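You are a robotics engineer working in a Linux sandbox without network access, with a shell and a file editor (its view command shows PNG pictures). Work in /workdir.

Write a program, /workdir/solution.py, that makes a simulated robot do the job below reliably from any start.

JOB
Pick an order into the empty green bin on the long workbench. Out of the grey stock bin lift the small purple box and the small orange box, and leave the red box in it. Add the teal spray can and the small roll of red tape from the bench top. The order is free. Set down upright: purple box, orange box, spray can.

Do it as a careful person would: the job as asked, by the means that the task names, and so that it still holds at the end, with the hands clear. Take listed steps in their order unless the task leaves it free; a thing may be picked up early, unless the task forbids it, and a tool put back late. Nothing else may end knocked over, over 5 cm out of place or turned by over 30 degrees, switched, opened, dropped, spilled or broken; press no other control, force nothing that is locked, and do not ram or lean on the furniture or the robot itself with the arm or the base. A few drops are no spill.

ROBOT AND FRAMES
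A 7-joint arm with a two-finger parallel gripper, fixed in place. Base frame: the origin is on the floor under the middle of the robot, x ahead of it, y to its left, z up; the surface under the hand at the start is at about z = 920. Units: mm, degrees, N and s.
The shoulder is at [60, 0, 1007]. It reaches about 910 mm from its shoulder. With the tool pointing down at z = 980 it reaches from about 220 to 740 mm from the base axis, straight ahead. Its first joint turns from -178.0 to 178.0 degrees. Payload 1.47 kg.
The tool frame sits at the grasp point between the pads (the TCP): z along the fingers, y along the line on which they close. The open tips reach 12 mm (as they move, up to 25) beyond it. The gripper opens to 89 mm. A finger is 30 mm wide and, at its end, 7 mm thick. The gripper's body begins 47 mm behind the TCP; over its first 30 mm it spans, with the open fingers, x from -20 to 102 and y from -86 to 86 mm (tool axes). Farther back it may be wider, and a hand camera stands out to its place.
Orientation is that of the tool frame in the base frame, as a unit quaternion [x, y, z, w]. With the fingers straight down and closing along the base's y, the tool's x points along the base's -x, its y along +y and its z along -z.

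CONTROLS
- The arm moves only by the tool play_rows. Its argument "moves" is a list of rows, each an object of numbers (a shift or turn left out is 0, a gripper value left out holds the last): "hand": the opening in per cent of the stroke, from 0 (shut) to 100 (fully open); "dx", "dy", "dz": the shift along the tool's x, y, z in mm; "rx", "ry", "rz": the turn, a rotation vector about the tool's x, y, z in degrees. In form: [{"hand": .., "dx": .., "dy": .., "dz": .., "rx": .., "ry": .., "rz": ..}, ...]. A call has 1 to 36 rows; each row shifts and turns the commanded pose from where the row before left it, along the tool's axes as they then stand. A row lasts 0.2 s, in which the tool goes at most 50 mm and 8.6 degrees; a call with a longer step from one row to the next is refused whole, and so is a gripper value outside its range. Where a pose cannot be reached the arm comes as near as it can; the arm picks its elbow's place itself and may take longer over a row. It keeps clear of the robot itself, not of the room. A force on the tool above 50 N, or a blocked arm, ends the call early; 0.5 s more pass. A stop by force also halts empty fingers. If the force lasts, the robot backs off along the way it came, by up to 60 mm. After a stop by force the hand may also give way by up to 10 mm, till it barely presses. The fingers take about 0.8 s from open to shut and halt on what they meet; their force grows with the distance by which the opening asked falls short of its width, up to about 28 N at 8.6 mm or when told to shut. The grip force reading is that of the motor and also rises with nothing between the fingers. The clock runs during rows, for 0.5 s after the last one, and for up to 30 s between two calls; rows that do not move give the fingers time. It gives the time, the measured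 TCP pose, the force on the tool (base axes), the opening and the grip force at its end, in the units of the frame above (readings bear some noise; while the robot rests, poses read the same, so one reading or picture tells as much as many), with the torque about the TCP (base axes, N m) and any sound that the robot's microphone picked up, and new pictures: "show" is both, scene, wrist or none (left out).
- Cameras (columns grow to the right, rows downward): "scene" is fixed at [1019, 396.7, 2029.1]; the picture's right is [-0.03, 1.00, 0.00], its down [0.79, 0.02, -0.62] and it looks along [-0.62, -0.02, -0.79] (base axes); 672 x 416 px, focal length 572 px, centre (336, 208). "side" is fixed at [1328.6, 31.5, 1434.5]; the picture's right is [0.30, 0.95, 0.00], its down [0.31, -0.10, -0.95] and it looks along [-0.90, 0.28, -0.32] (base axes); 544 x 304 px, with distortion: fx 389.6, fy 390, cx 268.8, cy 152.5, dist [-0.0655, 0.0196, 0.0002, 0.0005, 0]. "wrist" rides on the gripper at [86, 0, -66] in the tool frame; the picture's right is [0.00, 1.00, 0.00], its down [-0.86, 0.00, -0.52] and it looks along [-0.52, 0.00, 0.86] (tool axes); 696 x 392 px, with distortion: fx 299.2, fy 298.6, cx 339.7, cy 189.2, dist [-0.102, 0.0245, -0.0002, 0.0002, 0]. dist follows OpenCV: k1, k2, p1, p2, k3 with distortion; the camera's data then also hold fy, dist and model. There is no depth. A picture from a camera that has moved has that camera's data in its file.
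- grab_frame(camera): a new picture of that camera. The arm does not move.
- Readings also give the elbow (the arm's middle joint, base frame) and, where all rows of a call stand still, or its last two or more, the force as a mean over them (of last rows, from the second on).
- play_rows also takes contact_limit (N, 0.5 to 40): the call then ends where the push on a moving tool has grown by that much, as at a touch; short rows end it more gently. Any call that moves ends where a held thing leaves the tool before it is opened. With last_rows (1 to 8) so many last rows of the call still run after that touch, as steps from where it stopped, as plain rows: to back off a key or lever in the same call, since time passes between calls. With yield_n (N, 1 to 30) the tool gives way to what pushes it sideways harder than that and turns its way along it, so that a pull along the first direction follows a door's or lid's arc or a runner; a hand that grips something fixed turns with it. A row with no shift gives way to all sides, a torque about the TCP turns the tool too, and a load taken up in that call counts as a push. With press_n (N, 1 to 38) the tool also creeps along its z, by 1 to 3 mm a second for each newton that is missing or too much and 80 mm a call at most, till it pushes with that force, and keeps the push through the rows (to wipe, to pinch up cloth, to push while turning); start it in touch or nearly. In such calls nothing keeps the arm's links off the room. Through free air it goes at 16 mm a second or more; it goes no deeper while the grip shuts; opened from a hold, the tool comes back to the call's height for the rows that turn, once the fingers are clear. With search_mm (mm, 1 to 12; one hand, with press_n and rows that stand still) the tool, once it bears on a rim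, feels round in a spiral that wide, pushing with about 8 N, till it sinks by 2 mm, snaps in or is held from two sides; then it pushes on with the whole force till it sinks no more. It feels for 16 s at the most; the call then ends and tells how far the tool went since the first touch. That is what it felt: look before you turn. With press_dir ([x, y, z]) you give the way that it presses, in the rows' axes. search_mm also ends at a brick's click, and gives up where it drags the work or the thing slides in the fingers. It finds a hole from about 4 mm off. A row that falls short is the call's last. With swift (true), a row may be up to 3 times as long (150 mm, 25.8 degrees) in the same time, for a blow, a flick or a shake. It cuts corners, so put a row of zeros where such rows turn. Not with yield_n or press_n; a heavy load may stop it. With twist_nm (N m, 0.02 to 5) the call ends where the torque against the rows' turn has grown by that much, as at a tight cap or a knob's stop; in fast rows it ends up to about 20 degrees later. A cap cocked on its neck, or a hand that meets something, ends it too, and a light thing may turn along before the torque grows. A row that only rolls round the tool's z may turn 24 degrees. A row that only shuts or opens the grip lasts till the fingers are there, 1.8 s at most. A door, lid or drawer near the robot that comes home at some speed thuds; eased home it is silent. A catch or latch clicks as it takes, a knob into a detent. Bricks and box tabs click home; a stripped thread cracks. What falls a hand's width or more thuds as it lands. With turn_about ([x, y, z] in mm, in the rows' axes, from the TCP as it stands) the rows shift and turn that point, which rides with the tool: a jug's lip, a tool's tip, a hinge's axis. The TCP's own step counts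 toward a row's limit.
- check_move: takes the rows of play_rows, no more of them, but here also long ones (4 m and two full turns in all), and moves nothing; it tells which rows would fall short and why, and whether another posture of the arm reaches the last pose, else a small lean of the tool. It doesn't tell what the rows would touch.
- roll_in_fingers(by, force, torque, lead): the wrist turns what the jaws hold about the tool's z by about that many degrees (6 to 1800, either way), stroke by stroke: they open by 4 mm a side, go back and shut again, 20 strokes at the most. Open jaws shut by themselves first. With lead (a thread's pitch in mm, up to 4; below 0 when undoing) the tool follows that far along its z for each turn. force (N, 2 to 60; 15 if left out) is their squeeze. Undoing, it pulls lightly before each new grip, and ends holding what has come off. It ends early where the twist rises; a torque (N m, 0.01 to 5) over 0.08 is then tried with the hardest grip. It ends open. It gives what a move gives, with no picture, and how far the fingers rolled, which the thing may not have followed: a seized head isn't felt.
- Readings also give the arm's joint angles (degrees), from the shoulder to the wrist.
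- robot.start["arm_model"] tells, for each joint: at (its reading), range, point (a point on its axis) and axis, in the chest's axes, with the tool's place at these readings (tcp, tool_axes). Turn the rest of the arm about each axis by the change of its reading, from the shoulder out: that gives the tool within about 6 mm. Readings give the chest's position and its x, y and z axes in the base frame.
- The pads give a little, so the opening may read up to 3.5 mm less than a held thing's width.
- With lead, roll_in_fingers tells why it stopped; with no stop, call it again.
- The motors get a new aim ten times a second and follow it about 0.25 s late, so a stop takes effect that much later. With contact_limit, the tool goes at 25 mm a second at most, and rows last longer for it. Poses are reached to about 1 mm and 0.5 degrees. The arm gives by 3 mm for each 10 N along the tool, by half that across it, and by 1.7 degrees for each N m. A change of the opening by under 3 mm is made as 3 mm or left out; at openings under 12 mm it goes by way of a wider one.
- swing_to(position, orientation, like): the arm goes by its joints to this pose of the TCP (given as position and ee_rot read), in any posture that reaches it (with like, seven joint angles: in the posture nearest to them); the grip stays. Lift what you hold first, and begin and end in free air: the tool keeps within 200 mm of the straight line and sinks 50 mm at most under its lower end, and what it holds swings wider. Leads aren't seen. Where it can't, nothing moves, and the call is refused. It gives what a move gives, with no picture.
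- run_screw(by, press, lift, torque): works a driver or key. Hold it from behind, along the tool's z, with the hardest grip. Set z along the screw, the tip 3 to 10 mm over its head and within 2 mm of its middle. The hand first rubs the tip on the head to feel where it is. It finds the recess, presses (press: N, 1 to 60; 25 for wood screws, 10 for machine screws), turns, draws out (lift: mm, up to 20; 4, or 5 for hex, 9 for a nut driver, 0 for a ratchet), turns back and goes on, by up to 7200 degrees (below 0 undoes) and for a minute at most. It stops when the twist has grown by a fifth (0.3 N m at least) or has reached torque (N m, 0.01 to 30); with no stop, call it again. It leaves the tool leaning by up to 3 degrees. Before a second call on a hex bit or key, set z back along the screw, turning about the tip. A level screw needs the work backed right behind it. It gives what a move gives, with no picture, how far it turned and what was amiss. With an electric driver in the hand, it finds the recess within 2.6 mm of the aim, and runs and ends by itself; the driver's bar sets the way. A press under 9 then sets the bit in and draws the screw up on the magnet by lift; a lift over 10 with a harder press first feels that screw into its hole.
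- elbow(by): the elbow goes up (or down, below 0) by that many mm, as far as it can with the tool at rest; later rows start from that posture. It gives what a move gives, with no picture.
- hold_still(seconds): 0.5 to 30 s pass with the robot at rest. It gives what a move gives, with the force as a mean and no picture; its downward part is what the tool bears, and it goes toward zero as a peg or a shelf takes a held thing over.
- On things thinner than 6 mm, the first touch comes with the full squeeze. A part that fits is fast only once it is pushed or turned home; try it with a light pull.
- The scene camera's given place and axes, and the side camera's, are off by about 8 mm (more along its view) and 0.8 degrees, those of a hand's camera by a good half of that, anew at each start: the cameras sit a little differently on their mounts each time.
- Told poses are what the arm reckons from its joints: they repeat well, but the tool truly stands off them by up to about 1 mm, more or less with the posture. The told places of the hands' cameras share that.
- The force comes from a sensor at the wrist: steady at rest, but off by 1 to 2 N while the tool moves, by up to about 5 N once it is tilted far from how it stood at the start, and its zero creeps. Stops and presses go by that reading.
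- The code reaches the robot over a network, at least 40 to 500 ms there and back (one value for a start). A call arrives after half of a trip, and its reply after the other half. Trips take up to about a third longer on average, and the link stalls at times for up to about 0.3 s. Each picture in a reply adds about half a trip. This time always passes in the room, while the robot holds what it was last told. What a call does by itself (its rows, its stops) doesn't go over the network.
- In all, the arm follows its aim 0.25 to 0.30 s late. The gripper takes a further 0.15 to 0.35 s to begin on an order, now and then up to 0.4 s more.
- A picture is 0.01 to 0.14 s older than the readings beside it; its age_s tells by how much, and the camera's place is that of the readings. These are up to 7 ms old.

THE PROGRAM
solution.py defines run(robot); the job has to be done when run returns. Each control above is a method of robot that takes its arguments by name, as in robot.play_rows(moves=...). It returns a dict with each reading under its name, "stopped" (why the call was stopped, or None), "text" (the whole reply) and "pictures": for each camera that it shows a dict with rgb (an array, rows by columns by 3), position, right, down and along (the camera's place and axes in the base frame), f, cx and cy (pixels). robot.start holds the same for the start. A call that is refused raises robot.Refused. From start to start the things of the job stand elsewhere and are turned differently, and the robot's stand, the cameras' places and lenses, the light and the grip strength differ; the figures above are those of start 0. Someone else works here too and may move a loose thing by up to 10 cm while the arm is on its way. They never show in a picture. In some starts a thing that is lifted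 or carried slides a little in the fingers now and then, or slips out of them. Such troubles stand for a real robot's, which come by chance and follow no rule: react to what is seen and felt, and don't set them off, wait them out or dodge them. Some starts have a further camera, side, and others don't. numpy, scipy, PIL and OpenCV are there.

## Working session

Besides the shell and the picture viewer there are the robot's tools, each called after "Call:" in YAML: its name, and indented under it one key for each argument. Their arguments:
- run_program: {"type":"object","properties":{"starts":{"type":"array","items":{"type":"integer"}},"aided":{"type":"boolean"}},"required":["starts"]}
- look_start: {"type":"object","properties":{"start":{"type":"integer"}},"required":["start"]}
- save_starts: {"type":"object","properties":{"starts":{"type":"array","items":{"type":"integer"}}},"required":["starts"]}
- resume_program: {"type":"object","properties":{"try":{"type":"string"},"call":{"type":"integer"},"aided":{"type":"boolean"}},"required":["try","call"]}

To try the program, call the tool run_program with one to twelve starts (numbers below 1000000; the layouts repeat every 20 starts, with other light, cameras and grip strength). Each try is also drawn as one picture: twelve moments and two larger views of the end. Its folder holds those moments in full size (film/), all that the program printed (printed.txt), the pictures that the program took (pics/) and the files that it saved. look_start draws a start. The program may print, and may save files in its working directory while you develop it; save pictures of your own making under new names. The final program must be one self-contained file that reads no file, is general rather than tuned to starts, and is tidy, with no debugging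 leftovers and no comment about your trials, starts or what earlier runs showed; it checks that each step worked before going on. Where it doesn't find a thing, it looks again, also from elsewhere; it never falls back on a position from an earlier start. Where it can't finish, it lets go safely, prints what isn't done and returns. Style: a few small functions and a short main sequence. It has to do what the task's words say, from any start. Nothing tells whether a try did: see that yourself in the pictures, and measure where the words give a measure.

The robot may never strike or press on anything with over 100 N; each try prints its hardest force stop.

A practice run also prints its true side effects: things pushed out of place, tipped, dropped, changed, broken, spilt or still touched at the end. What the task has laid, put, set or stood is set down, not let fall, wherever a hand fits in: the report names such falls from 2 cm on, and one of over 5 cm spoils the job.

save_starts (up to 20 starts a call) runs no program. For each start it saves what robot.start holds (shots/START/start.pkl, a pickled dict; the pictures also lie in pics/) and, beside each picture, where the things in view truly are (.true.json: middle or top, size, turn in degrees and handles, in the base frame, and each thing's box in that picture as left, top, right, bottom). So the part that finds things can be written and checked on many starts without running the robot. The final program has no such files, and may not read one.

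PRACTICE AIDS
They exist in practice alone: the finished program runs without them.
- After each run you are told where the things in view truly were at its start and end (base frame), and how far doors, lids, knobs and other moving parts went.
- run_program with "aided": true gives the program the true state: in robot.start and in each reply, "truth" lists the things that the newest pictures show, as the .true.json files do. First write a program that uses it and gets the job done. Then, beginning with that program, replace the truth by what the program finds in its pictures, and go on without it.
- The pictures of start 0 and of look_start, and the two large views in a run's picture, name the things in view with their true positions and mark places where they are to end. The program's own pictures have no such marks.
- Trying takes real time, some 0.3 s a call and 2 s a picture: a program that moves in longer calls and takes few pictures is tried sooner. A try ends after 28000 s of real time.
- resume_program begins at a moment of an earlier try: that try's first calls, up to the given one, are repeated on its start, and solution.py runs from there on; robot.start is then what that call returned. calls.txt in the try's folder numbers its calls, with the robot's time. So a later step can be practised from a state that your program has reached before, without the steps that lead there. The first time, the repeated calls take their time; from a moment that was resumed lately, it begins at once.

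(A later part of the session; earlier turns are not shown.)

```bash
cd /workdir && cat p_job.py d_spy.py
```

```text
# ---------------------------------------------------------------- moving and looking

class Setback(Exception):
    """A step did not work out."""


class Arm:
    """The robot's controls, in terms of tool poses."""

    def __init__(self, robot):
        self.robot, self.reply, self.load = robot, robot.start, None

    @property
    def pose(self):
        _, closing, fingers = Rotation.from_quat(self.reply["ee_rot"]).as_matrix().T
        heading = direction(closing) + 90
        return np.r_[self.reply["position"], heading, np.degrees(np.arctan2(fingers @ level(heading), -fingers[2]))]

    def is_holding(self, load):
        return abs(self.reply["gripper_width"] - grip_width(load)) < 8

    def rows(self, poses):
        places = np.vstack([self.reply["position"], poses[:, :3]])
        turns = Rotation.from_matrix([Rotation.from_quat(self.reply["ee_rot"]).as_matrix(), *axes(poses)])
        back = turns[:-1].inv()
        steps = np.c_[back.apply(np.diff(places, axis=0)), (back * turns[1:]).as_rotvec(degrees=True)]
        return [dict(zip(("dx", "dy", "dz", "rx", "ry", "rz"), map(float, step))) for step in steps]

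    def call(self, control, **arguments):
        try:
            return getattr(self.robot, control)(**arguments)
        except self.robot.Refused as refusal:
            raise Setback(str(refusal)) from refusal

    def can_follow(self, *legs):
        poses = np.vstack(legs)
        some = poses[np.linspace(0, len(poses) - 1, min(len(poses), 36)).round().astype(int)]
        return "would fall short" not in self.call("check_move", moves=self.rows(some))["text"]

    def follow(self, poses, **guard):
        """Moves through the poses. With a contact limit it may stop at a touch, and tells whether it did."""
        for part in np.array_split(poses, len(poses) // 35 + 1):
            self.reply = self.call("play_rows", moves=self.rows(part) + [{"dx": 0.0}], **guard)
            if self.load and self.reply["gripper_width"] < grip_width(self.load) - 8:
                raise Setback("it slipped out of the hand")
            if self.reply["stopped"] and "contact_limit" in guard:
                return True
            if self.reply["stopped"] or apart(self.pose, part[-1]) > 15:
                raise Setback(self.reply["stopped"] or "the arm fell short")
        return False

    def grip(self, width):
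        self.reply = self.call("play_rows", moves=[{"hand": min(width / OPENING, 1) * 100.0}, {"dx": 0.0}])

    def picture(self, camera="wrist"):
        return self.call("grab_frame", camera=camera)["pictures"][camera]


class Scout(Arm):
    """The arm, with what it has seen of the bench."""

    def __init__(self, robot):
        super().__init__(robot)
        self.bench, self.mount, self.glances, self.lost = Bench(), np.zeros(6), [], set()

    def view(self):
        return View(self.picture(), self.mount, self.bench.bins())

    def route(self, goal, hover, *further):
        """The best way to a height over the goal that the arm can follow, and on through further poses."""
        ways = self.bench.routes(self.pose, goal, hover, self.load)
        return next((legs for legs in ways if self.can_follow(*legs, *further)), None)

    def travel(self, legs):
        if not legs:
            raise Setback("there is no way there")
        for leg in legs:
            if apart(leg[-1], self.pose) > 2:
                self.follow(leg)
            if self.reply["elbow"][2] < forearm(self.pose)[-1, 2] - 35:
                self.reply = self.call("elbow", by=200)

    def look_at(self, spot, twist=0, farthest=540, steps=np.zeros((0, 3))):
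        """Views of a spot on the bench from high above, and from these steps aside (in the tool's axes)."""
        twists = np.arange(-60, 91, 30)
        poses = np.array([viewpoint(np.r_[spot[:2], BENCH], t, farthest) for t in twists])
        gaps = self.bench.gaps(poses, hand_balls(OPENING))
        for pose in poses[np.argsort(abs(twists - twist) / 6 - np.minimum(gaps, 40))]:
            stops = within_reach(pose + np.c_[steps @ axes(pose).T, np.zeros((len(steps), 2))])
            if legs := self.route(pose, 0, stops):
                self.travel(legs)
                views = [self.view()]
                for stop in stops:
                    self.follow(between(self.pose, stop))
                    views.append(self.view())
                return views
        raise Setback("there is no way to a viewpoint")

    def survey(self):
        """Glances along the bench, and works out from that how the hand's camera is mounted."""
        pictures = [self.robot.start["pictures"]["wrist"]]
        for angle, twist in ((85, -30), (45, 0), (0, 60)):
            with suppress(Setback):
                pictures.append(self.look_at(station(angle), twist)[0].picture)
        self.mount = calibrate(pictures)
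        self.glances = [View(picture, self.mount) for picture in pictures]

    def likely_spots(self, name):
        """Yields where a thing was last, where any camera seems to show it, and then spots all along the bench."""
        if name in self.bench.things:
            yield self.bench.things[name].centre
        views = self.glances + [View(self.picture(c)) for c in self.robot.start["pictures"] if c != "wrist"]
        found = [find([view], name, rests(name)[:3]) for view in views]
        yield from (t.centre for t in sorted(filter(None, found), key=lambda t: -t.score) if t.score > 0.3)
        yield from map(station, range(-50, 111, 40))

    def scan(self, spot, name):
        """Takes in the clutter round a spot, this thing, and those not yet known; tells whether it saw this one."""
        steps = 35 * np.array([[0, 1, 0], [0, -1, 0], [-0.86, 0, -0.52], [0.86, 0, 0.52]])
        views = self.look_at(spot, 0, 400 if name == "spray can" else 540, steps)
        found = [recognise(views, other) for other in KINDS if other == name or other not in self.bench.things]
        found = [t for t in found if t and (t.name == name or np.linalg.norm((t.centre - spot)[:2]) < 180)]
        self.bench.update(found, stereo_points(views))
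        return any(thing.name == name for thing in found)

    def seek(self, name):
        """Scans one likely spot after the other for a thing; tells whether it found it."""
        tried = []
        for spot in self.likely_spots(name):
            if 200 < radius(spot) < 1000 and all(np.linalg.norm((spot - old)[:2]) > 100 for old in tried):
                tried.append(spot)
                with suppress(Setback):
                    if self.scan(spot, name):
                        self.lost.discard(name)
                        return True
        self.lost.add(name)
        return False

    def refresh(self, view):
        """Brings up to date what lies near the middle of this view; returns the names of what it shows clearly."""
        middle = view.on_plane(view.lens[:2, 2], BENCH)[0]
        near = [thing for thing in self.bench.things.values() if np.linalg.norm((thing.centre - middle)[:2]) < 200]
        seen = [track(view, thing) for thing in near if not (self.load and thing.name == self.load.name)]
        seen = [thing for thing in seen if thing and thing.score > 0.5]
        self.bench.update(seen)
        return [thing.name for thing in seen]

    def review(self, name):
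        """Looks at a thing from above, and seeks it if it is not clearly where it was; tells whether it saw it."""
        known = name in self.bench.things and name not in self.lost
        return known and name in self.refresh(self.look_at(self.bench.things[name].centre)[0]) or self.seek(name)


# ---------------------------------------------------------------- handling

class Picker(Scout):
    """Takes things to the green bin."""

    def __init__(self, robot):
        super().__init__(robot)
        self.placed = set()

    def choose_grasp(self, thing):
        """The grasp that, with the place it leads to, costs least, and its own cost."""
        best, worst, tried = (None, np.inf), 120, set()
        for cost, grasp in self.bench.grasps(thing):
            load = thing.in_hand(grasp)
            hold = tuple(np.r_[load.centre / 10, load.axes[:, 2] * 20].round())
            if cost > worst - 1:
                break
            if hold not in tried:
                more, _ = next(self.bench.places(load, grasp, worst - cost), (np.inf, None))
                if cost + more < worst:
                    if not self.route(grasp, 100, grasp):
                        continue
                    best, worst = (grasp, cost), cost + more
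                tried.add(hold)
        return best

    def approach(self, thing, pose, width):
        """Goes down to a pose on a thing, correcting it by two close looks; returns the thing as seen last."""
        entry = max(thing.centre[2] + thing.height / 2 + 25 - pose[2], 0)
        self.grip(width)
        self.travel(self.route(pose, entry + 60))
        for height in (entry + 5, 0):
            seen = track(self.view(), thing)
            if not seen:
                self.lost.add(thing.name)
                raise Setback("it is no longer there")
            self.bench.update([seen])
            if seen.distance(thing.balls()[:, :3]).max() > 9:
                raise Setback("it has moved")
            pose, thing = pose + np.r_[seen.centre - thing.centre, 0, 0], seen
            if self.follow(climb(pose, self.pose[2] - pose[2], height, 5), contact_limit=8):
                raise Setback("the hand touched something on its way down")
        return thing

    def drag(self, thing):
        """Slides a thing into the open under the fingertips; tells whether there was a way to."""
        for pose, shift in self.bench.drags(thing):
            if self.route(pose, 100, pose, pose + np.r_[shift, 0, 0]):
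                thing = self.approach(thing, raised(pose, 6), PRESS_WIDTH)
                if not self.follow(climb(self.pose, 0, -20, 2), contact_limit=4):
                    raise Setback("the fingertips did not find it")
                steps = np.linspace(self.pose, self.pose + np.r_[shift, 0, 0], 34)[1:]
                self.follow(steps, press_n=12, press_dir=[float(v) for v in -axes(pose)[2]])
                self.bench.update([replace(thing, centre=thing.centre + shift)])
                return True
        return False

    def pick(self, thing, grasp):
        width = open_width(thing.in_hand(grasp))
        load = self.approach(thing, grasp, width).in_hand(self.pose).squared(1)
        self.grip(0)
        if not self.is_holding(load):
            self.grip(width)
            self.lost.add(thing.name)
            raise Setback("the grip missed")
        self.load = load
        self.placed.discard(thing.name)
        self.follow(climb(self.pose, 0, 25, 8))
        self.check_load(self.view())

    def check_load(self, view):
        """Sees how the load has slid or turned between the pads."""
        pose = self.pose
        seen = fit([view], self.load.carried(pose), [6, 0, 8, 0, 5, 0], axes(pose))
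        if seen.score > 0.3:
            self.load = seen.in_hand(pose)

    def set_down(self, place):
        """Lowers the load and lets go once it stands on something at the right height; tells whether it did."""
        self.follow(between(self.pose, raised(place, HOVER)))
        touched = (self.follow(climb(place, HOVER, 20, 5), contact_limit=8)
                   or self.follow(climb(place, 20, -14, 2), contact_limit=5))
        expected = self.load.carried(place).centre[2]
        if abs(self.pose[2] - place[2]) > 8:
            self.check_load(self.view())
        if not touched or abs(self.load.carried(self.pose).centre[2] - expected) > 12:
            self.follow(climb(place, self.pose[2] - place[2], HOVER))
            return False
        self.placed.add(self.load.name)
        self.release()
        return True

    def release(self):
        load, self.load = self.load, None
        thing = load.carried(self.pose)
        self.bench.update([replace(thing, centre=np.r_[thing.centre[:2], BENCH + thing.height / 2])])
        self.grip(open_width(load))

    def deliver(self):
        """Carries the load over its place, looks, and sets it down there."""
        for _ in range(6):
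            for _, place in itertools.islice(self.bench.places(self.load, self.pose), 12):
                if legs := self.route(place, HOVER, place):
                    break
            else:
                break
            if apart(self.pose, raised(place, HOVER)) > 30:
                self.travel(legs)
            elif self.set_down(place):
                return
            view = self.view()
            self.check_load(view)
            self.refresh(view)
        raise Setback("it could not be set down")

    def let_go(self, origin):
        """After a setback: puts the load back where it was taken, unless it has fallen."""
        self.lost.add(self.load.name)
        if self.is_holding(self.load):
            with suppress(Setback):
                self.travel(self.route(origin, 40))
            with suppress(Setback):
                self.follow(climb(self.pose, 0, BENCH + 25 - self.pose[2], 3), contact_limit=5)
        self.release()

    def move_on(self, thing):
        """Takes a thing one step nearer to standing in the green bin."""
        grasp, cost = self.choose_grasp(thing)
        if cost > 20 and thing.height < 70 and self.drag(thing):
            return
        if grasp is None:
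            raise Setback("the hand cannot get at it")
        try:
            self.pick(thing, grasp)
            self.deliver()
        finally:
            if self.load:
                self.let_go(grasp)

    def is_done(self, name):
        return name in self.placed - self.lost and any(
            thing.name == name and not turns_needed(thing.shape, thing.axes[2]) for thing in self.bench.contents())

    def bring(self, name):
        """Works on a thing until it is seen to stand in the green bin."""
        for _ in range(7):
            try:
                if not self.review(name) or self.is_done(name):
                    return
                self.move_on(self.bench.things[name])
            except Setback as setback:
                print(f"{name}: {setback}")


def station(angle):
    return np.r_[SHOULDER[:2] + 480 * level(angle)[:2], BENCH]


def run(robot):
    picker = Picker(robot)
    picker.survey()
    for name in ("green bin", "red box", *ORDER):
        if name not in picker.bench.things:
            picker.seek(name)
    if "green bin" in picker.bench.things:
        for name in 2 * ORDER:  # the second round checks that it all still holds
            picker.bring(name)
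    for name in ORDER:
        if not picker.is_done(name):
            print(f"Not done: the {name} has not been set down in the green bin.")


# ---- dev only
import pickle, io, contextlib, time, traceback
np.set_printoptions(precision=1, suppress=True, linewidth=170)
LOG=[];MOUNT=[];TRUE={};TAG=['start']
NAMES={'rivets box':'purple','wall anchors box':'orange','roofing nails box':'red','starting fluid spray can':'can','electrical tape roll':'tape','green parts bin':'green'}
class Spy:
    def __init__(s,robot):
        s.robot=robot; s.start=robot.start; s.Refused=robot.Refused; s.n=0; s.last=0; s.take(robot.start)
    def __getattr__(s,name):
        def call(**k):
            s.n+=1; r=getattr(s.robot,name)(**k)
            if name=='check_move':
                if 'would fall' in r['text']: print('   check',r['text'][r['text'].find('('):][:110].replace('\n','|'))
            else: s.take(r)
            return r
        return call
    def take(s,r):
        if 'position' in r:
            s.r=r; a=Arm(s); a.reply=r; d=np.array(r['elbow'])-forearm(a.pose)[-1]
            if d[2]<-35 and not r.get('pictures') and s.n-getattr(s,'last',0)>8: s.last=s.n; print('   elbow',s.n,d,a.pose,r['joint angles'])
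        for t in r.get('truth',[]):
            n=NAMES.get(t['name'],t['name']); c=np.array(t.get('centre',t.get('top')))
            if n=='parts bin':
                g=[x for x in r['truth'] if x['name']=='green parts bin']
                if g and np.hypot(*(np.array(g[0]['top'])-c)[:2])<30: continue
                if not g and 'green' in TRUE and np.hypot(*(TRUE['green'][0]-c)[:2])<120: continue
                n='grey'
            if n=='green': c=c+[0,0,57]
            if n in TRUE and 'friction' not in n and 'caster' not in n and 'masking' not in n and np.linalg.norm(TRUE[n][0]-c)>3 and s.r['finger_force']<10: print('   !! moved',n,TRUE[n],'->',c,t.get('yaw'),t.get('tilt'),'t',s.r['t'],'tcp',s.r['position'])
            TRUE[n]=(c,t.get('yaw',0),t.get('tilt',0))
        ex=[l for l in r['text'].split('\n') if l.split(':')[0] not in ('hardest press of base, trunk or arm so far','stops so far','t','position','ee_rot','force','mean force','moment','gripper_width','finger_force','joint angles','elbow',"joints allow a turn about the tool's z of",'chest position','chest axes','taken')]
        if ex and s.n and 'as much as was asked' not in r['text']: print('   TEXT call',s.n,'t',s.r['t'],'|'.join(ex)[:230],s.r['position'],'F',s.r['force'],'w',s.r['gripper_width'])
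        for cam,pic in r.get('pictures',{}).items():
            d={k:v for k,v in pic.items() if k!='rgb'}; d['png']=cv2.imencode('.png',pic['rgb'])[1]
            LOG.append(dict(mount=MOUNT[0].mount if MOUNT else None,tag=TAG[0],n=s.n,cam=cam,pic=d,true=dict(TRUE),p=np.array(s.r['position']),R=Rotation.from_quat(s.r['ee_rot']).as_matrix(),w=s.r['gripper_width']))
SHORT={'purple box':'purple','orange box':'orange','red box':'red','spray can':'can','tape':'tape','green bin':'green','grey bin':'grey'}
def err(t,frame=None):
    if t is None: return 'None'
    n=SHORT[t.name]; o=f'{n} s{t.score:.2f} up{t.axes[2].round(2).tolist()}'
    if n not in TRUE: return o+f' at {t.centre}'
    c,yaw,tilt=TRUE[n]; d=t.centre-c
    if frame is not None: d=d@frame
    o+=f' err {d}'
    if t.shape in('box','bin') and not tilt: o+=f' dyaw {wrap(2*(direction(t.axes[:,0])-yaw))/2:.1f}'
    return o+(f' tilt {tilt}' if tilt else '')
def spy_fn(name,show):
    f=globals()[name]
    def g(*a,**k):
        r=f(*a,**k); print('     ',name,show(r,*a)); return r
    globals()[name]=g
def spy_method(name,show=None,tag=None):
    f=getattr(Picker,name)
    def g(s,*a,**k):
        if tag: TAG[0]=name+'_'+tag(s,*a)
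        t0=time.process_time(); r=f(s,*a,**k)
        if show: print('  ',name,f'#{s.robot.n} t{s.reply["t"]:.0f} cpu{time.process_time()-t0:.0f}',show(s,r,*a))
        return r
    setattr(Picker,name,g)
spy_fn('recognise',lambda r,v,n:err(r) if r else n+' None'); spy_fn('track',lambda r,v,t:err(r) if r else t.name+' None')
rp=lambda p:'None' if p is None else f'{p} r{radius(p):.0f} roll{wrap(p[3]-bearing(p)):.0f}'
spy_method('survey',lambda s,r:s.mount,lambda s:MOUNT.append(s) or '')
spy_method('scan',lambda s,r,spot,n:f'{n} {spot} {r}',lambda s,spot,n:SHORT[n])
spy_method('review',None,lambda s,n:SHORT[n])
spy_method('choose_grasp',lambda s,r,t:f'{t.name} {rp(r[0])} cost {r[1]:.1f} depth {t.centre[2]+t.height/2-r[0][2] if r[0] is not None else 0:.0f}')
spy_method('approach',None,lambda s,t,*a:SHORT[t.name])
spy_method('drag',lambda s,r,t:f'{r} {s.pose}')
spy_method('pick',lambda s,r,*a:f'w {s.reply["gripper_width"]} F {s.reply["force"]} joints {s.reply["joint angles"]}')
spy_method('check_load',lambda s,r,v:f'{s.load.centre} '+err(s.load.carried(s.pose),axes(s.pose)))
spy_method('deliver',None,lambda s:SHORT[s.load.name])
spy_method('set_down',lambda s,r,p:f'{r} {rp(p)} dz {s.pose[2]-p[2]:.1f} uv {s.bench.things["green bin"].local(p[:3])[:2]}')
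spy_method('let_go',lambda s,r,o:s.pose)
_run=run
def run(robot):
    buf=io.StringIO(); t0=time.process_time()
    try:
        with contextlib.redirect_stdout(buf):
            try: _run(Spy(robot))
            except Exception: traceback.print_exc(file=buf); raise
    finally:
        pickle.dump(LOG,open('log.pkl','wb')); open('out.txt','w').write(buf.getvalue()+f'cpu {time.process_time()-t0:.0f}\n')
        print('\n'.join(l for l in buf.getvalue().split('\n') if l and not l.startswith(' '))[-500:])
```

```bash
cd /workdir && cat ed.py lib.py show.py t22.py t25.py t31.py; ls runs | tail -30
```

```text
def sub(f,*pairs):
    s=open(f).read()
    for a,b in zip(pairs[::2],pairs[1::2]):
        assert a in s,(f,a[:60]); s=s.replace(a,b)
    open(f,'w').write(s)
import pickle,time,sys,glob
for f in ('p_head.py','p_vision.py','p_reach.py','p_plan.py','p_job.py'): exec(open('/workdir/'+f).read())
np.set_printoptions(precision=1,suppress=True,linewidth=170)
N={'purple':'purple box','orange':'orange box','red':'red box','can':'spray can','tape':'tape','green':'green bin','grey':'grey bin'}
def load(run):
    L=pickle.load(open(f'/workdir/runs/{run}/log.pkl','rb'))
    for e in L: e['pic']['rgb']=cv2.imdecode(e['pic']['png'],1)
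    return L
def truth(e,n):
    c,yaw,tilt=e['true'][n]; return Thing(N[n],np.array(c,float)+(0.5 if n in('purple','orange','red','tape') else 0)*UP,turn(UP*yaw))
def draw(im,view,t,col=(0,255,255)):
    p,_,f,b=borders(t.name); eye=t.local(view.position); P=p[(f@eye>(p*f).sum(1))&~(b@eye>(p*b).sum(1))]@t.axes.T+t.centre
    for u in view.pixels(P):
        if abs(u).max()<3000: cv2.circle(im,tuple(np.round(u*16).astype(int)),12,col,-1,cv2.LINE_AA,4)
import sys,pickle,cv2,numpy as np
run=sys.argv[1]; ns=[int(x) for x in sys.argv[2].split(',')]; cols=int(sys.argv[3]) if len(sys.argv)>3 else 3; sc=float(sys.argv[4]) if len(sys.argv)>4 else .7
L=pickle.load(open(f'runs/{run}/log.pkl','rb')); ims=[]
for n in ns:
    e=min([e for e in L if e['cam']=='wrist'],key=lambda e:abs(e['n']-n)); im=cv2.imdecode(e['pic']['png'],1)[:,:,::-1].copy()
    cv2.putText(im,f"{e['n']} {e['tag']}",(5,24),0,.8,(0,255,255),2); ims.append(cv2.resize(im,None,fx=sc,fy=sc,interpolation=cv2.INTER_AREA))
while len(ims)%cols: ims.append(ims[0]*0)
cv2.imwrite('v/s.png',np.vstack([np.hstack(ims[i:i+cols]) for i in range(0,len(ims),cols)]))
from t10 import *
from multiprocessing import Pool
C=pickle.load(open('clouds.pkl','rb'))
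def bench(run):
    L=load(run); b=Bench(); T={n:truth(L[-1],n) for n in N if n in L[-1]['true']}
    if run.endswith('start2'):
        T['can'].axes=turn(UP*(direction(-T['can'].centre)))@rests('spray can')[1]
        import t15; T['can']=find(t15.scans(run,L)['can'],'spray can',rests('spray can'))
    b.update(T.values(),np.vstack(list(C[run].values()))); return b
def job(run):
    b=bench(run); out=[run]
    class P(Picker):
        def __init__(s): s.bench=b
        pose=np.array([300,300,1350,45,30.])
        load=None
        def can_follow(s,*a): return True
    for n in ORDER:
        if n not in b.things: continue
        t=b.things[n]; t0=time.time(); g,_=P().choose_grasp(t); t1=time.time()
        if g is None: out.append(f'  {n} NO GRASP {t1-t0:.1f}s'); continue
        ld=t.in_hand(g); c,p=next(b.places(ld,g)); t2=time.time(); r=next(b.routes(raised(g,25),p,HOVER,ld),None); t3=time.time()
        gap=min(b.gaps(raised(g[None],h),hand_balls(open_width(ld)))[0] for h in SWEEP)
        new=ld.carried(p); b.update([new])
        out.append(f'  {n[:6]:6} r{radius(g):.0f} dep {t.centre[2]+t.height/2-g[2]:.0f} roll {wrap(g[3]-bearing(g)):.0f} tilt {g[4]:.0f} gap {gap:.0f} | c {c:.1f} uv {b.things["green bin"].local(new.centre)[:2].round()} roll {wrap(p[3]-bearing(p)):.0f} tilt {p[4]:.0f} st {stretch(p):.0f} H {r and r[1][-1,2]-p[2]+FLOOR:.0f} t {t1-t0:.1f} {t2-t1:.1f} {t3-t2:.1f}')
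    return '\n'.join(out)
if __name__=='__main__':
    with Pool() as p: print('\n'.join(p.map(job,[r for r in RUNS if len(sys.argv)<2 or r.split('start')[1] in sys.argv[1:]],1)))
from t23 import *
ims=[]
for run,n in (('008_start2','spray can'),('008_start6','spray can'),('011_start59','tape')):
    b=bench(run); t=b.things[n]; t0=time.time()
    g=list(itertools.islice(b.grasps(t),4)); print(run,time.time()-t0)
    for c,p in g: print('  ',round(c,1),p,t.local(p[:3]),stretch(p).round(),[b.gaps(raised(p[None],h),hand_balls(open_width(t.in_hand(p))))[0].round() for h in SWEEP])
    t0=time.time(); d=list(itertools.islice(b.drags(t),2)) if not run.endswith('6') else []; print('  drags',d,time.time()-t0)
    if d: print(t.local(d[0][0][:3]),b.gaps(d[0][0]+np.linspace(np.zeros(5),np.r_[d[0][1],0,0],9),hand_balls(12.),n))
    ims.append(top(b,t.centre,sc=1.,R=260,pose=d[0][0] if d else g[0][1] if g else None,w=12. if d else 80))
cv2.imwrite('v/s.png',np.hstack(ims))
from lib import *
# in-hand can: score at the true pose, shift-only fit, pivot fit
for run in ('019_start22','019_start23','019_start39','019_start35','019_start43'):
    L=load(run)
    for e in L:
        if e['cam']=='wrist' and e['tag'].endswith('can') and 55<e['w']<68:
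            v=View(e['pic'],e['mount']); c,yaw,tilt=e['true']['can']; R=e['R']
            ts=[Thing('spray can',np.array(c,float),turn(R[:,1]*s*tilt)) for s in (1,-1)]
            t=max(ts,key=lambda t:-np.linalg.norm(t.local(e['p'])[:2])+t.local(e['p'])[2]*.1)
            a=fit([v],t,[6,1.5,8,0,0,0],R); b=fit([v],a,[4,1,6,0,6,0],R)
            print(run,e['n'],'tilt',tilt,'TCP in can',t.local(e['p']),'shift s%.2f'%a.score,(a.centre-t.centre)@R,'pivot s%.2f'%b.score,(b.centre-t.centre)@R,'%.0f'%np.degrees(np.arccos(b.axes[:,2]@t.axes[:,2])))
009_start49
010_start51
010_start52
010_start53
010_start55
010_start57
011_start40
011_start43
011_start44
011_start47
011_start48
011_start50
011_start54
011_start56
011_start58
011_start59
012_start40
013_start45
014_start0
015_start7
016_start2
017_start22
018_start22
019_start22
019_start23
019_start26
019_start35
019_start39
019_start43
020_start26
```

```bash
cd /workdir && cat runs/019_start22/out.txt | cut -c1-220 | head -220
```

```text
   survey #11 t15 cpu1 [-0.1 -1.4  5.1  0.2  0.4  0.3]
      recognise green s0.86 up[0.0, 0.0, 1.0] err [1.8 1.3 0. ] dyaw -0.3
      recognise grey bin None
      recognise red box None
      recognise purple box None
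      recognise orange box None
      recognise spray can None
      recognise tape s0.54 up[0.0, 0.0, 1.0] err [3.2 1.4 0.5]
   scan #24 t27 cpu6 green bin [435.   98.6 980. ] True
      recognise grey s0.94 up[0.0, 0.0, 1.0] err [0.3 1.5 0. ] dyaw 0.1
      recognise red s0.74 up[0.0, 0.0, 1.0] err [ 0.4  0.9 -2.5] dyaw -0.3
      recognise purple s0.76 up[0.0, 0.0, 1.0] err [ 1.7  2.1 -2.5] dyaw 0.5
      recognise orange s0.64 up[0.0, 0.0, 1.0] err [ 0.4  1.7 -2.5] dyaw -0.7
      recognise spray can None
      recognise tape s0.78 up[0.0, 0.0, 1.0] err [1.4 1.2 0.5]
   scan #38 t48 cpu7 red box [113.1 609.  962.5] True
      recognise spray can None
      recognise tape s0.89 up[0.0, 0.0, 1.0] err [1.6 1.  0.5]
   scan #51 t67 cpu4 tape [164.4 349.6 929.5] True
      recognise can s0.54 up[-1.0, 0.0, 0.0] err [-0.1  3.9  0. ] tilt 90
   scan #64 t81 cpu3 spray can [687.2 579.3 953. ] True
      track purple s0.62 up[0.0, 0.0, 1.0] err [ 0.9  2.6 -2.5] dyaw 0.4
      track tape s0.89 up[0.0, 0.0, 1.0] err [1.5 1.1 0.5]
   choose_grasp #69 t88 cpu0 tape [164.5 350.1 943.  427.4   0. ] r365 roll-6 cost 2.5 depth -4
      track tape s0.83 up[0.0, 0.0, 1.0] err [ 0.7 -0.1  0.5]
      track tape s0.80 up[0.0, 0.0, 1.0] err [ 0.5 -0.4  0.5]
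   check_load #81 t106 cpu0 [-0.7 -0.1 15. ] tape s0.58 up[0.02, -0.0, 1.0] err [-0.8  0.2  0.3]
   pick #81 t106 cpu0 w 58.8 F [-0.3, 0.0, -0.6] joints [60.1, -21.0, 12.2, 137.2, 4.8, 63.4, 2.1]
   check_load #86 t115 cpu0 [-1.1 -0.1 15.3] tape s0.53 up[-0.02, -0.0, 1.0] err [-1.1 -0.3  1.6] tilt 1
      track green s0.36 up[0.0, 0.0, 1.0] err [ 4.5 -0.1  0. ] dyaw 1.5
   set_down #91 t128 cpu0 True [416.3  77.5 947.8 369.7   0.1] r365 roll-3 dz -0.9 uv [-27.1  -0.6]
      track green s0.85 up[0.0, 0.0, 1.0] err [1.1 1.3 0. ] dyaw -0.1
      track tape s0.80 up[-0.0, 0.0, 1.0] err [0.8 1.  0.5]
      track grey s0.93 up[0.0, 0.0, 1.0] err [0.1 2.2 0. ] dyaw 0.0
      track red s0.73 up[0.0, 0.0, 1.0] err [ 0.   1.1 -2.5] dyaw -1.0
      track purple s0.72 up[0.0, 0.0, 1.0] err [1.2 1.8 0.5] dyaw 0.6
      track orange s0.74 up[0.0, 0.0, 1.0] err [ 0.9  1.3 -2.5] dyaw -0.8
   choose_grasp #102 t143 cpu1 purple box [ 100.2  496.8 1000.    45.6    0. ] r498 roll-40 cost 16.5 depth 8
      track purple s0.77 up[0.0, 0.0, 1.0] err [1.3 1.8 0.5] dyaw 0.2
      track purple s0.66 up[0.0, 0.0, 1.0] err [0.8 0.8 0.5] dyaw 0.3
   check_load #114 t161 cpu0 [-1.6  0.2 36.6] purple s0.65 up[0.01, 0.0, 1.0] err [-1.2  0.5  1.4] dyaw 1.0
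   pick #114 t161 cpu0 w 60.3 F [0.3, 0.0, -4.3] joints [61.4, 3.9, 24.9, 103.1, -1.6, 73.3, 40.7]
   !! moved purple (array([  99.,  495., 1139.]), -135.0, 0) -> [288. 356. 962.] -136.0 0 t 166.9 tcp [315.1, 313.9, 1176.5]
   TEXT call 117 t 166.9 heard: thud|stopped in row 11: the held thing left the tool; the commanded pose is now the measured one [315.1, 313.9, 1176.5] F [-0.1, 0.0, -0.4] w 9.9
   let_go #118 t169 cpu0 [ 314.9  314.  1176.6   42.7    0.4]
purple box: it slipped out of the hand
      recognise purple s0.78 up[0.0, 0.0, 1.0] err [1.1 0.8 0.5] dyaw 0.1
   scan #131 t181 cpu3 purple box [314.3 312.8 962.5] True
   choose_grasp #132 t181 cpu3 purple box [289.1 356.8 970.   44.1   0. ] r424 roll-13 cost 2.6 depth 35
      track purple s0.76 up[0.0, 0.0, 1.0] err [1.9 1.9 0.5] dyaw 0.1
      track purple s0.51 up[0.0, 0.0, 1.0] err [ 1.6 -0.5  0.5] dyaw 0.2
   check_load #144 t204 cpu0 [-1.2 -0.4  9. ] purple s0.56 up[0.01, 0.0, 1.0] err [-1.  -0.3  1. ] dyaw 0.0
   pick #144 t204 cpu0 w 60.1 F [-0.1, 0.2, -4.2] joints [45.2, -9.9, 11.2, 122.7, 2.1, 67.3, 11.4]
   check_load #149 t214 cpu0 [-1.5 -0.4 11.1] purple s0.56 up[0.0, 0.0, 1.0] err [-1.  -0.2  0.7] dyaw -0.1
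      track green s0.34 up[0.0, 0.0, 1.0] err [ 7.3 -7.   0. ] dyaw -0.8
      track tape s0.76 up[-0.0, 0.0, 1.0] err [0.2 0.9 0.5]
   set_down #154 t227 cpu0 True [379.8 155.8 976.6 309.9   0.2] r356 roll-76 dz -0.8 uv [-4.4 82.5]
      track green s0.89 up[0.0, 0.0, 1.0] err [1.9 1.3 0. ] dyaw -0.2
      track purple s0.77 up[-0.0, 0.0, 1.0] err [1.  0.3 0.5] dyaw 0.0
      track tape s0.75 up[-0.0, 0.0, 1.0] err [0.6 0.8 0.5]
      track grey s0.90 up[0.0, 0.0, 1.0] err [0.1 1.6 0. ] dyaw -0.2
      track red s0.81 up[0.0, 0.0, 1.0] err [-0.3 -0.1  0.5] dyaw -0.4
      track orange s0.63 up[0.0, 0.0, 1.0] err [1.4 1.  0.5] dyaw 0.8
   choose_grasp #165 t243 cpu2 orange box [  1.4 595.  997.   45.8   0. ] r598 roll-50 cost 15.2 depth 11
      track orange s0.73 up[0.0, 0.0, 1.0] err [0.5 0.8 0.5] dyaw -0.0
      track orange s0.73 up[0.0, 0.0, 1.0] err [0.4 0.9 0.5] dyaw -0.1
   check_load #177 t263 cpu0 [-1.3  0.1 33.8] orange s0.58 up[0.0, 0.0, 1.0] err [-0.1  0.4  1.3] dyaw 0.8
   pick #177 t263 cpu0 w 60.1 F [0.6, -0.2, -4.3] joints [77.3, 26.9, 25.7, 74.5, -11.4, 81.0, 56.5]
   TEXT call 180 t 270.8 heard: thud|stopped in row 14: the held thing left the tool; the commanded pose is now the measured one [336.9, 306.4, 1297.7] F [0.3, -0.1, 0.2] w 0.0
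   let_go #181 t273 cpu0 [ 337.1  306.5 1297.6   43.1    0.2]
orange box: it slipped out of the hand
      recognise orange s0.75 up[0.0, 0.0, 1.0] err [1.4 1.  0.5] dyaw -0.2
   scan #193 t282 cpu4 orange box [336.1 305.5 962.5] True
   choose_grasp #194 t282 cpu2 orange box [310.4 334.  970.   44.8   0. ] r417 roll-8 cost 2.5 depth 35
      track orange s0.80 up[0.0, 0.0, 1.0] err [2.2 2.2 0.5] dyaw -0.6
      track orange s0.80 up[0.0, 0.0, 1.0] err [0.3 0.7 0.5] dyaw -0.6
   check_load #206 t306 cpu0 [0.2 0.3 8.7] orange s0.52 up[-0.01, -0.0, 1.0] err [0.6 0.3 1.4] dyaw -0.3
   pick #206 t306 cpu0 w 60.1 F [0.3, -0.4, -4.2] joints [36.5, -11.5, 15.4, 124.2, 3.5, 67.1, 5.6]
   !! moved orange (array([309., 333., 987.]), -135.0, 0) -> [307. 334. 962.] -135.0 0 t 310.5 tcp [294.6, 315.8, 1318.6]
   TEXT call 208 t 310.5 heard: thud|stopped in row 18: the held thing left the tool; the commanded pose is now the measured one [294.6, 315.8, 1318.6] F [0.3, -0.1, 0.2] w 0.0
   let_go #209 t313 cpu0 [ 294.4  315.8 1318.9   44.7   -0. ]
orange box: it slipped out of the hand
      recognise orange s0.79 up[0.0, 0.0, 1.0] err [1.4 0.6 0.5] dyaw -0.3
   scan #222 t324 cpu5 orange box [295.  315.7 962.5] True
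   choose_grasp #223 t324 cpu2 orange box [308.4 334.6 970.   44.7   0. ] r417 roll-9 cost 2.5 depth 35
      track orange s0.82 up[0.0, 0.0, 1.0] err [0.7 0.3 0.5] dyaw -1.0
      track orange s0.78 up[0.0, 0.0, 1.0] err [ 0.5 -0.2  0.5] dyaw -0.4
   check_load #235 t348 cpu0 [ 0.1 -0.2  8.9] orange s0.51 up[-0.01, 0.0, 1.0] err [0.3 0.1 1.2] dyaw -0.2
   pick #235 t348 cpu0 w 60.1 F [0.6, 0.1, -4.4] joints [31.9, -12.2, 20.0, 124.5, 4.4, 66.9, 5.0]
   !! moved orange (array([307., 334., 987.]), -135.0, 0) -> [308. 334. 962.] -135.0 0 t 351.9 tcp [307.6, 334.3, 1279.0]
   TEXT call 237 t 351.9 heard: thud|stopped in row 15: the held thing left the tool; the commanded pose is now the measured one [307.6, 334.3, 1279.0] F [0.7, 0.5, -0.9] w 6.0
   let_go #238 t354 cpu0 [ 307.3  334.2 1279.    44.8    0.1]
orange box: it slipped out of the hand
      recognise orange s0.79 up[0.0, 0.0, 1.0] err [1.5 1.  0.5] dyaw -0.3
   scan #250 t364 cpu4 orange box [307.5 334.5 962.5] True
   choose_grasp #251 t364 cpu2 orange box [309.5 335.  970.   44.7   0. ] r418 roll-9 cost 2.5 depth 35
      track orange s0.82 up[0.0, 0.0, 1.0] err [0.4 0.4 0.5] dyaw -0.3
      track orange s0.78 up[0.0, 0.0, 1.0] err [0.6 0.3 0.5] dyaw -0.2
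   check_load #263 t387 cpu0 [-1.1  0.3 10.2] orange s0.49 up[0.01, 0.0, 1.0] err [-0.6  0.4  1.7] dyaw -0.5
   pick #263 t387 cpu0 w 60.1 F [0.6, -0.1, -4.2] joints [29.0, -12.1, 22.5, 124.1, 5.1, 67.2, 4.5]
   check_load #268 t399 cpu0 [1.2 0.3 9.2] orange s0.46 up[0.03, 0.0, 1.0] err [2.3 0.9 1.3] dyaw -0.4
      track green s0.37 up[0.0, 0.0, 1.0] err [1.1 1.3 0. ] dyaw -0.6
      track purple box None
      track tape None
   set_down #273 t412 cpu0 True [491.7  23.7 974.7 309.8  -1.9] r432 roll-53 dz 0.4 uv [ -3.7 -90.1]
      track green s0.76 up[0.0, 0.0, 1.0] err [0.8 1.9 0. ] dyaw -0.0
      track purple s0.41 up[-0.0, 0.0, 1.0] err [0.2 1.  0.5] dyaw -1.0
      track orange s0.81 up[0.0, -0.0, 1.0] err [0.3 0.1 0.5] dyaw -0.4
      track tape s0.81 up[-0.0, 0.0, 1.0] err [1.2 0.3 0.5]
      track can s0.56 up[-1.0, -0.0, 0.0] err [0.3 2.8 0. ] tilt 90
   choose_grasp #284 t426 cpu1 spray can [660.3 563.8 960.   59.8  35. ] r824 roll17 cost 48.5 depth 26
      track can s0.48 up[-1.0, -0.0, 0.0] err [1.5 3.6 0. ] tilt 90
      track can s0.42 up[-1.0, -0.0, 0.0] err [2.  4.4 0. ] tilt 90
   !! moved can (array([661., 560., 952.]), 148.0, 90) -> [551. 376. 952.] 148.0 90 t 450.0 tcp [508.1, 301.1, 1012.7]
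   drag #296 t450 cpu1 True [ 508.1  301.1 1012.7   20.4   26. ]
      track can s0.60 up[-1.0, -0.0, 0.0] err [2.  3.3 1. ] tilt 90
   choose_grasp #304 t456 cpu4 spray can [563.4 395.4 951.   58.6  -5. ] r640 roll21 cost 8.4 depth 35
      track can s0.60 up[-1.0, -0.0, 0.0] err [-0.7  0.4  1. ] tilt 90
      track can s0.58 up[-1.0, -0.0, 0.0] err [1.2 1.6 1. ] tilt 90
   check_load #316 t481 cpu0 [-27.7   0.4  -8.6] can s0.35 up[-0.98, 0.0, -0.18] err [-5.5  0.7 -9.7] tilt 90
   pick #316 t481 cpu0 w 63.6 F [0.4, 0.0, -3.7] joints [28.7, 43.1, 19.4, 54.4, -14.4, 89.2, -13.8]
   check_load #321 t486 cpu0 [-27.7   0.4  -8.6] can s0.35 up[-1.0, -0.0, -0.0] err [ -5.8   0.2 -13.3] tilt 78
   set_down #326 t499 cpu0 True [519.8 400.3 947.   45.    5.2] r610 roll4 dz 6.5 uv [260.  179.2]
      track can s0.64 up[-1.0, -0.0, -0.0] err [0.  1.7 1. ] tilt 90
   choose_grasp #334 t506 cpu1 spray can [532.9 416.4 951.   45.9 -10. ] r630 roll4 cost 6.7 depth 35
      track can s0.56 up[-1.0, -0.0, -0.0] err [-0.8 -0.3  1. ] tilt 90
      track can s0.46 up[-1.0, -0.0, -0.0] err [1.6 0.8 1. ] tilt 90
   check_load #346 t526 cpu0 [-42.3   0.   12.2] can s0.37 up[-1.0, 0.0, 0.05] err [-0.7  0.2  4.8] tilt 90
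   pick #346 t526 cpu0 w 63.6 F [0.3, 0.0, -3.8] joints [34.0, 50.6, 19.8, 40.6, -15.1, 100.5, 1.2]
   elbow 350 [-98.4 157.5 -46.9] [ 471.1  127.4 1227.4  -19.9   77. ] [-12.0, -50.0, 31.5, 141.7, -49.0, 27.5, 77.1]
   TEXT call 351 t 539.4 out of reach, approached as far as the arm can: row 1 [471.4, 127.3, 1227.5] F [0.4, -0.5, -4.1] w 63.6
   check_load #352 t539 cpu0 [-40.4   0.   20.3] can s0.44 up[0.11, -0.0, 0.99] err [ 0.6 -0.1 13.4] tilt 3
   check_load #356 t546 cpu0 [-41.7   0.   17.8] can s0.42 up[-0.05, -0.0, 1.0] err [-0.4  0.5 10.3] tilt 9
   set_down #357 t548 cpu0 False [ 467.   128.8 1067.8  340.    70.8] r427 roll-38 dz 160.4 uv [45.1  5.1]
   check_load #358 t548 cpu0 [-41.7   0.   17.5] can s0.41 up[-0.05, -0.0, 1.0] err [-0.6  0.2 10.1] tilt 9
   check_load #362 t554 cpu0 [-41.6   0.   17.1] can s0.43 up[-0.0, -0.0, 1.0] err [-1.1  0.1 10.3] tilt 7
   set_down #363 t556 cpu0 False [ 467.9  128.5 1068.   340.    73.5] r428 roll-37 dz 160.2 uv [45.6  4.3]
   check_load #364 t556 cpu0 [-44.3   0.   19.2] can s0.45 up[0.02, -0.0, 1.0] err [ 0.4 -0.2 10.9] tilt 6
   check_load #368 t562 cpu0 [-42.9   0.   23.1] can s0.41 up[0.06, -0.0, 1.0] err [ 2.1 -0.3 14.7] tilt 8
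   set_down #369 t564 cpu0 False [ 468.   128.5 1071.   340.    72.4] r428 roll-37 dz 159.3 uv [45.6  4.3]
   check_load #370 t564 cpu0 [-40.6   0.   31.8] can s0.40 up[0.17, -0.0, 0.99] err [ 4.  -0.4 22.7] tilt 7
   check_load #374 t570 cpu0 [-42.9   0.   25.4] can s0.37 up[-0.07, -0.0, 1.0] err [ 1.7  0.4 16.8] tilt 17
   set_down #375 t572 cpu0 False [ 463.4  130.1 1073.7  340.    62.9] r424 roll-38 dz 160.1 uv [43.2  8.5]
   check_load #376 t572 cpu0 [-44.4   0.   24.7] can s0.43 up[-0.1, -0.0, 0.99] err [ 0.4 -0.2 16.1] tilt 17
   check_load #380 t578 cpu0 [-41.8   0.   28.3] can s0.40 up[0.07, -0.0, 1.0] err [ 3.2 -0.1 19.5] tilt 11
   set_down #381 t580 cpu0 False [ 465.8  129.2 1073.3  340.    69. ] r426 roll-38 dz 159.2 uv [44.5  6.2]
   check_load #382 t580 cpu0 [-41.    0.   31.1] can s0.37 up[0.1, -0.0, 1.0] err [ 3.3  0.5 22.4] tilt 10
   let_go #388 t597 cpu0 [531.9 414.7 952.7  45.9 -10.4]
spray can: it could not be set down
      recognise can s0.55 up[-1.0, 0.0, 0.0] err [-0.1  1.6  1. ] tilt 90
   scan #401 t612 cpu4 spray can [500.  382.3 979.7] True
   choose_grasp #404 t612 cpu1 spray can [527.3 412.8 951.   46.9 -10. ] r624 roll5 cost 6.1 depth 35
      track can s0.62 up[-1.0, 0.0, 0.0] err [-0.9  0.6  1. ] tilt 90
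      track can s0.46 up[-1.0, 0.0, 0.0] err [1.4 1.9 1. ] tilt 90
   check_load #416 t635 cpu0 [-43.5  -0.1   6.8] can s0.35 up[-1.0, 0.0, -0.02] err [-1.6  0.2  0.1] tilt 90
   pick #416 t635 cpu0 w 63.6 F [0.3, -0.1, -3.5] joints [48.8, 46.3, -15.6, 47.6, 9.8, 96.9, -9.7]
   elbow 419 [  69.6 -248.   -89.5] [ 482.3  134.7 1302.2   55.1   81. ] [69.7, -59.0, -41.8, 134.5, 8.9, 20.0, -44.4]
   TEXT call 420 t 647.6 out of reach, approached as far as the arm can: row 1 [482.2, 134.5, 1302.3] F [-0.1, -0.3, -3.4] w 63.6
   check_load #422 t649 cpu0 [-41.7  -0.1  17.9] can s0.54 up[0.15, 0.0, 0.99] err [ 0.4  0.2 11.5] tilt 2
   check_load #427 t660 cpu0 [-40.8  -0.1  18.3] can s0.48 up[0.01, 0.0, 1.0] err [ 1.6 -0.2 11.2] tilt 7
   set_down #428 t662 cpu0 False [ 469.9  122.8 1068.1   55.    72.8] r428 roll38 dz 159.3 uv [43.5 -1.3]
   check_load #429 t662 cpu0 [-39.1  -0.1  24.5] can s0.38 up[0.11, 0.0, 0.99] err [ 2.2 -0.1 18.1] tilt 7
   check_load #434 t673 cpu0 [-39.7  -0.1  22. ] can s0.46 up[-0.03, 0.0, 1.0] err [ 1.9  0.4 14.9] tilt 13
   !! moved can (array([ 463.,  113., 1039.]), 160.0, 13) -> [ 472.  129. 1025.] 144.0 33 t 674.1 tcp [468.1, 121.1, 1079.7]
   !! moved tape (array([417.,  78., 932.]), 177.0, 0) -> [406.  71. 932.] 180.0 0 t 674.1 tcp [468.1, 121.1, 1079.7]
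   set_down #435 t674 cpu0 True [ 468.6  120.9 1068.6   55.    66.8] r426 roll39 dz 11.1 uv [41.2 -1.9]
      track green s0.73 up[0.0, 0.0, 1.0] err [1.7 1.4 0. ] dyaw -0.5
      track purple s0.80 up[-0.0, 0.0, 1.0] err [0.8 0.8 0.5] dyaw -0.1
      track orange s0.82 up[0.0, -0.0, 1.0] err [0.4 1.4 0.5] dyaw -0.7
      track tape s0.54 up[-0.0, 0.0, 1.0] err [0.3 0.8 0.5]
      track can s0.55 up[-0.0, 0.0, 1.0] err [29.4 28.5 -5. ] tilt 33
      track green s0.86 up[0.0, 0.0, 1.0] err [1.2 1.  0. ] dyaw 0.0
      track purple s0.81 up[-0.0, 0.0, 1.0] err [0.8 0.1 0.5] dyaw -0.1
      track orange s0.80 up[0.0, -0.0, 1.0] err [-0.   1.   0.5] dyaw -0.3
      track tape s0.55 up[-0.0, 0.0, 1.0] err [-0.1  0.1  0.5]
      track can s0.40 up[-0.0, 0.0, 1.0] err [23.6 24.2 -2. ] tilt 33
      track green s0.87 up[0.0, 0.0, 1.0] err [1.6 0.9 0. ] dyaw -0.3
      track purple s0.80 up[-0.0, 0.0, 1.0] err [0.6 1.  0.5] dyaw -0.1
      track orange s0.80 up[0.0, -0.0, 1.0] err [1.3 0.  0.5] dyaw -0.2
      track tape s0.55 up[-0.0, 0.0, 1.0] err [1.  1.  0.5]
      track can s0.51 up[-0.0, 0.0, 1.0] err [22.5 30.9 -2. ] tilt 33
      track green s0.74 up[0.0, 0.0, 1.0] err [0.8 2.  0. ] dyaw 0.0
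      track purple s0.45 up[-0.0, 0.0, 1.0] err [-1.   3.1  0.5] dyaw 0.8
      track orange s0.78 up[0.0, -0.0, 1.0] err [0.9 0.7 0.5] dyaw -0.4
      track tape s0.53 up[-0.0, 0.0, 1.0] err [0.5 1.4 0.5]
      track can s0.39 up[-0.0, 0.0, 1.0] err [29.2 21.2 -2. ] tilt 33
      track green s0.66 up[0.0, 0.0, 1.0] err [1.1 1.4 0. ] dyaw -0.3
      track purple s0.79 up[-0.0, 0.0, 1.0] err [1.  0.8 0.5] dyaw 0.3
      track orange s0.83 up[0.0, -0.0, 1.0] err [0.9 1.5 0.5] dyaw -1.1
      track tape s0.53 up[-0.0, 0.0, 1.0] err [0.2 0.9 0.5]
      track can s0.57 up[-0.0, 0.0, 1.0] err [31.1 31.2 -2. ] tilt 33
cpu 80
```

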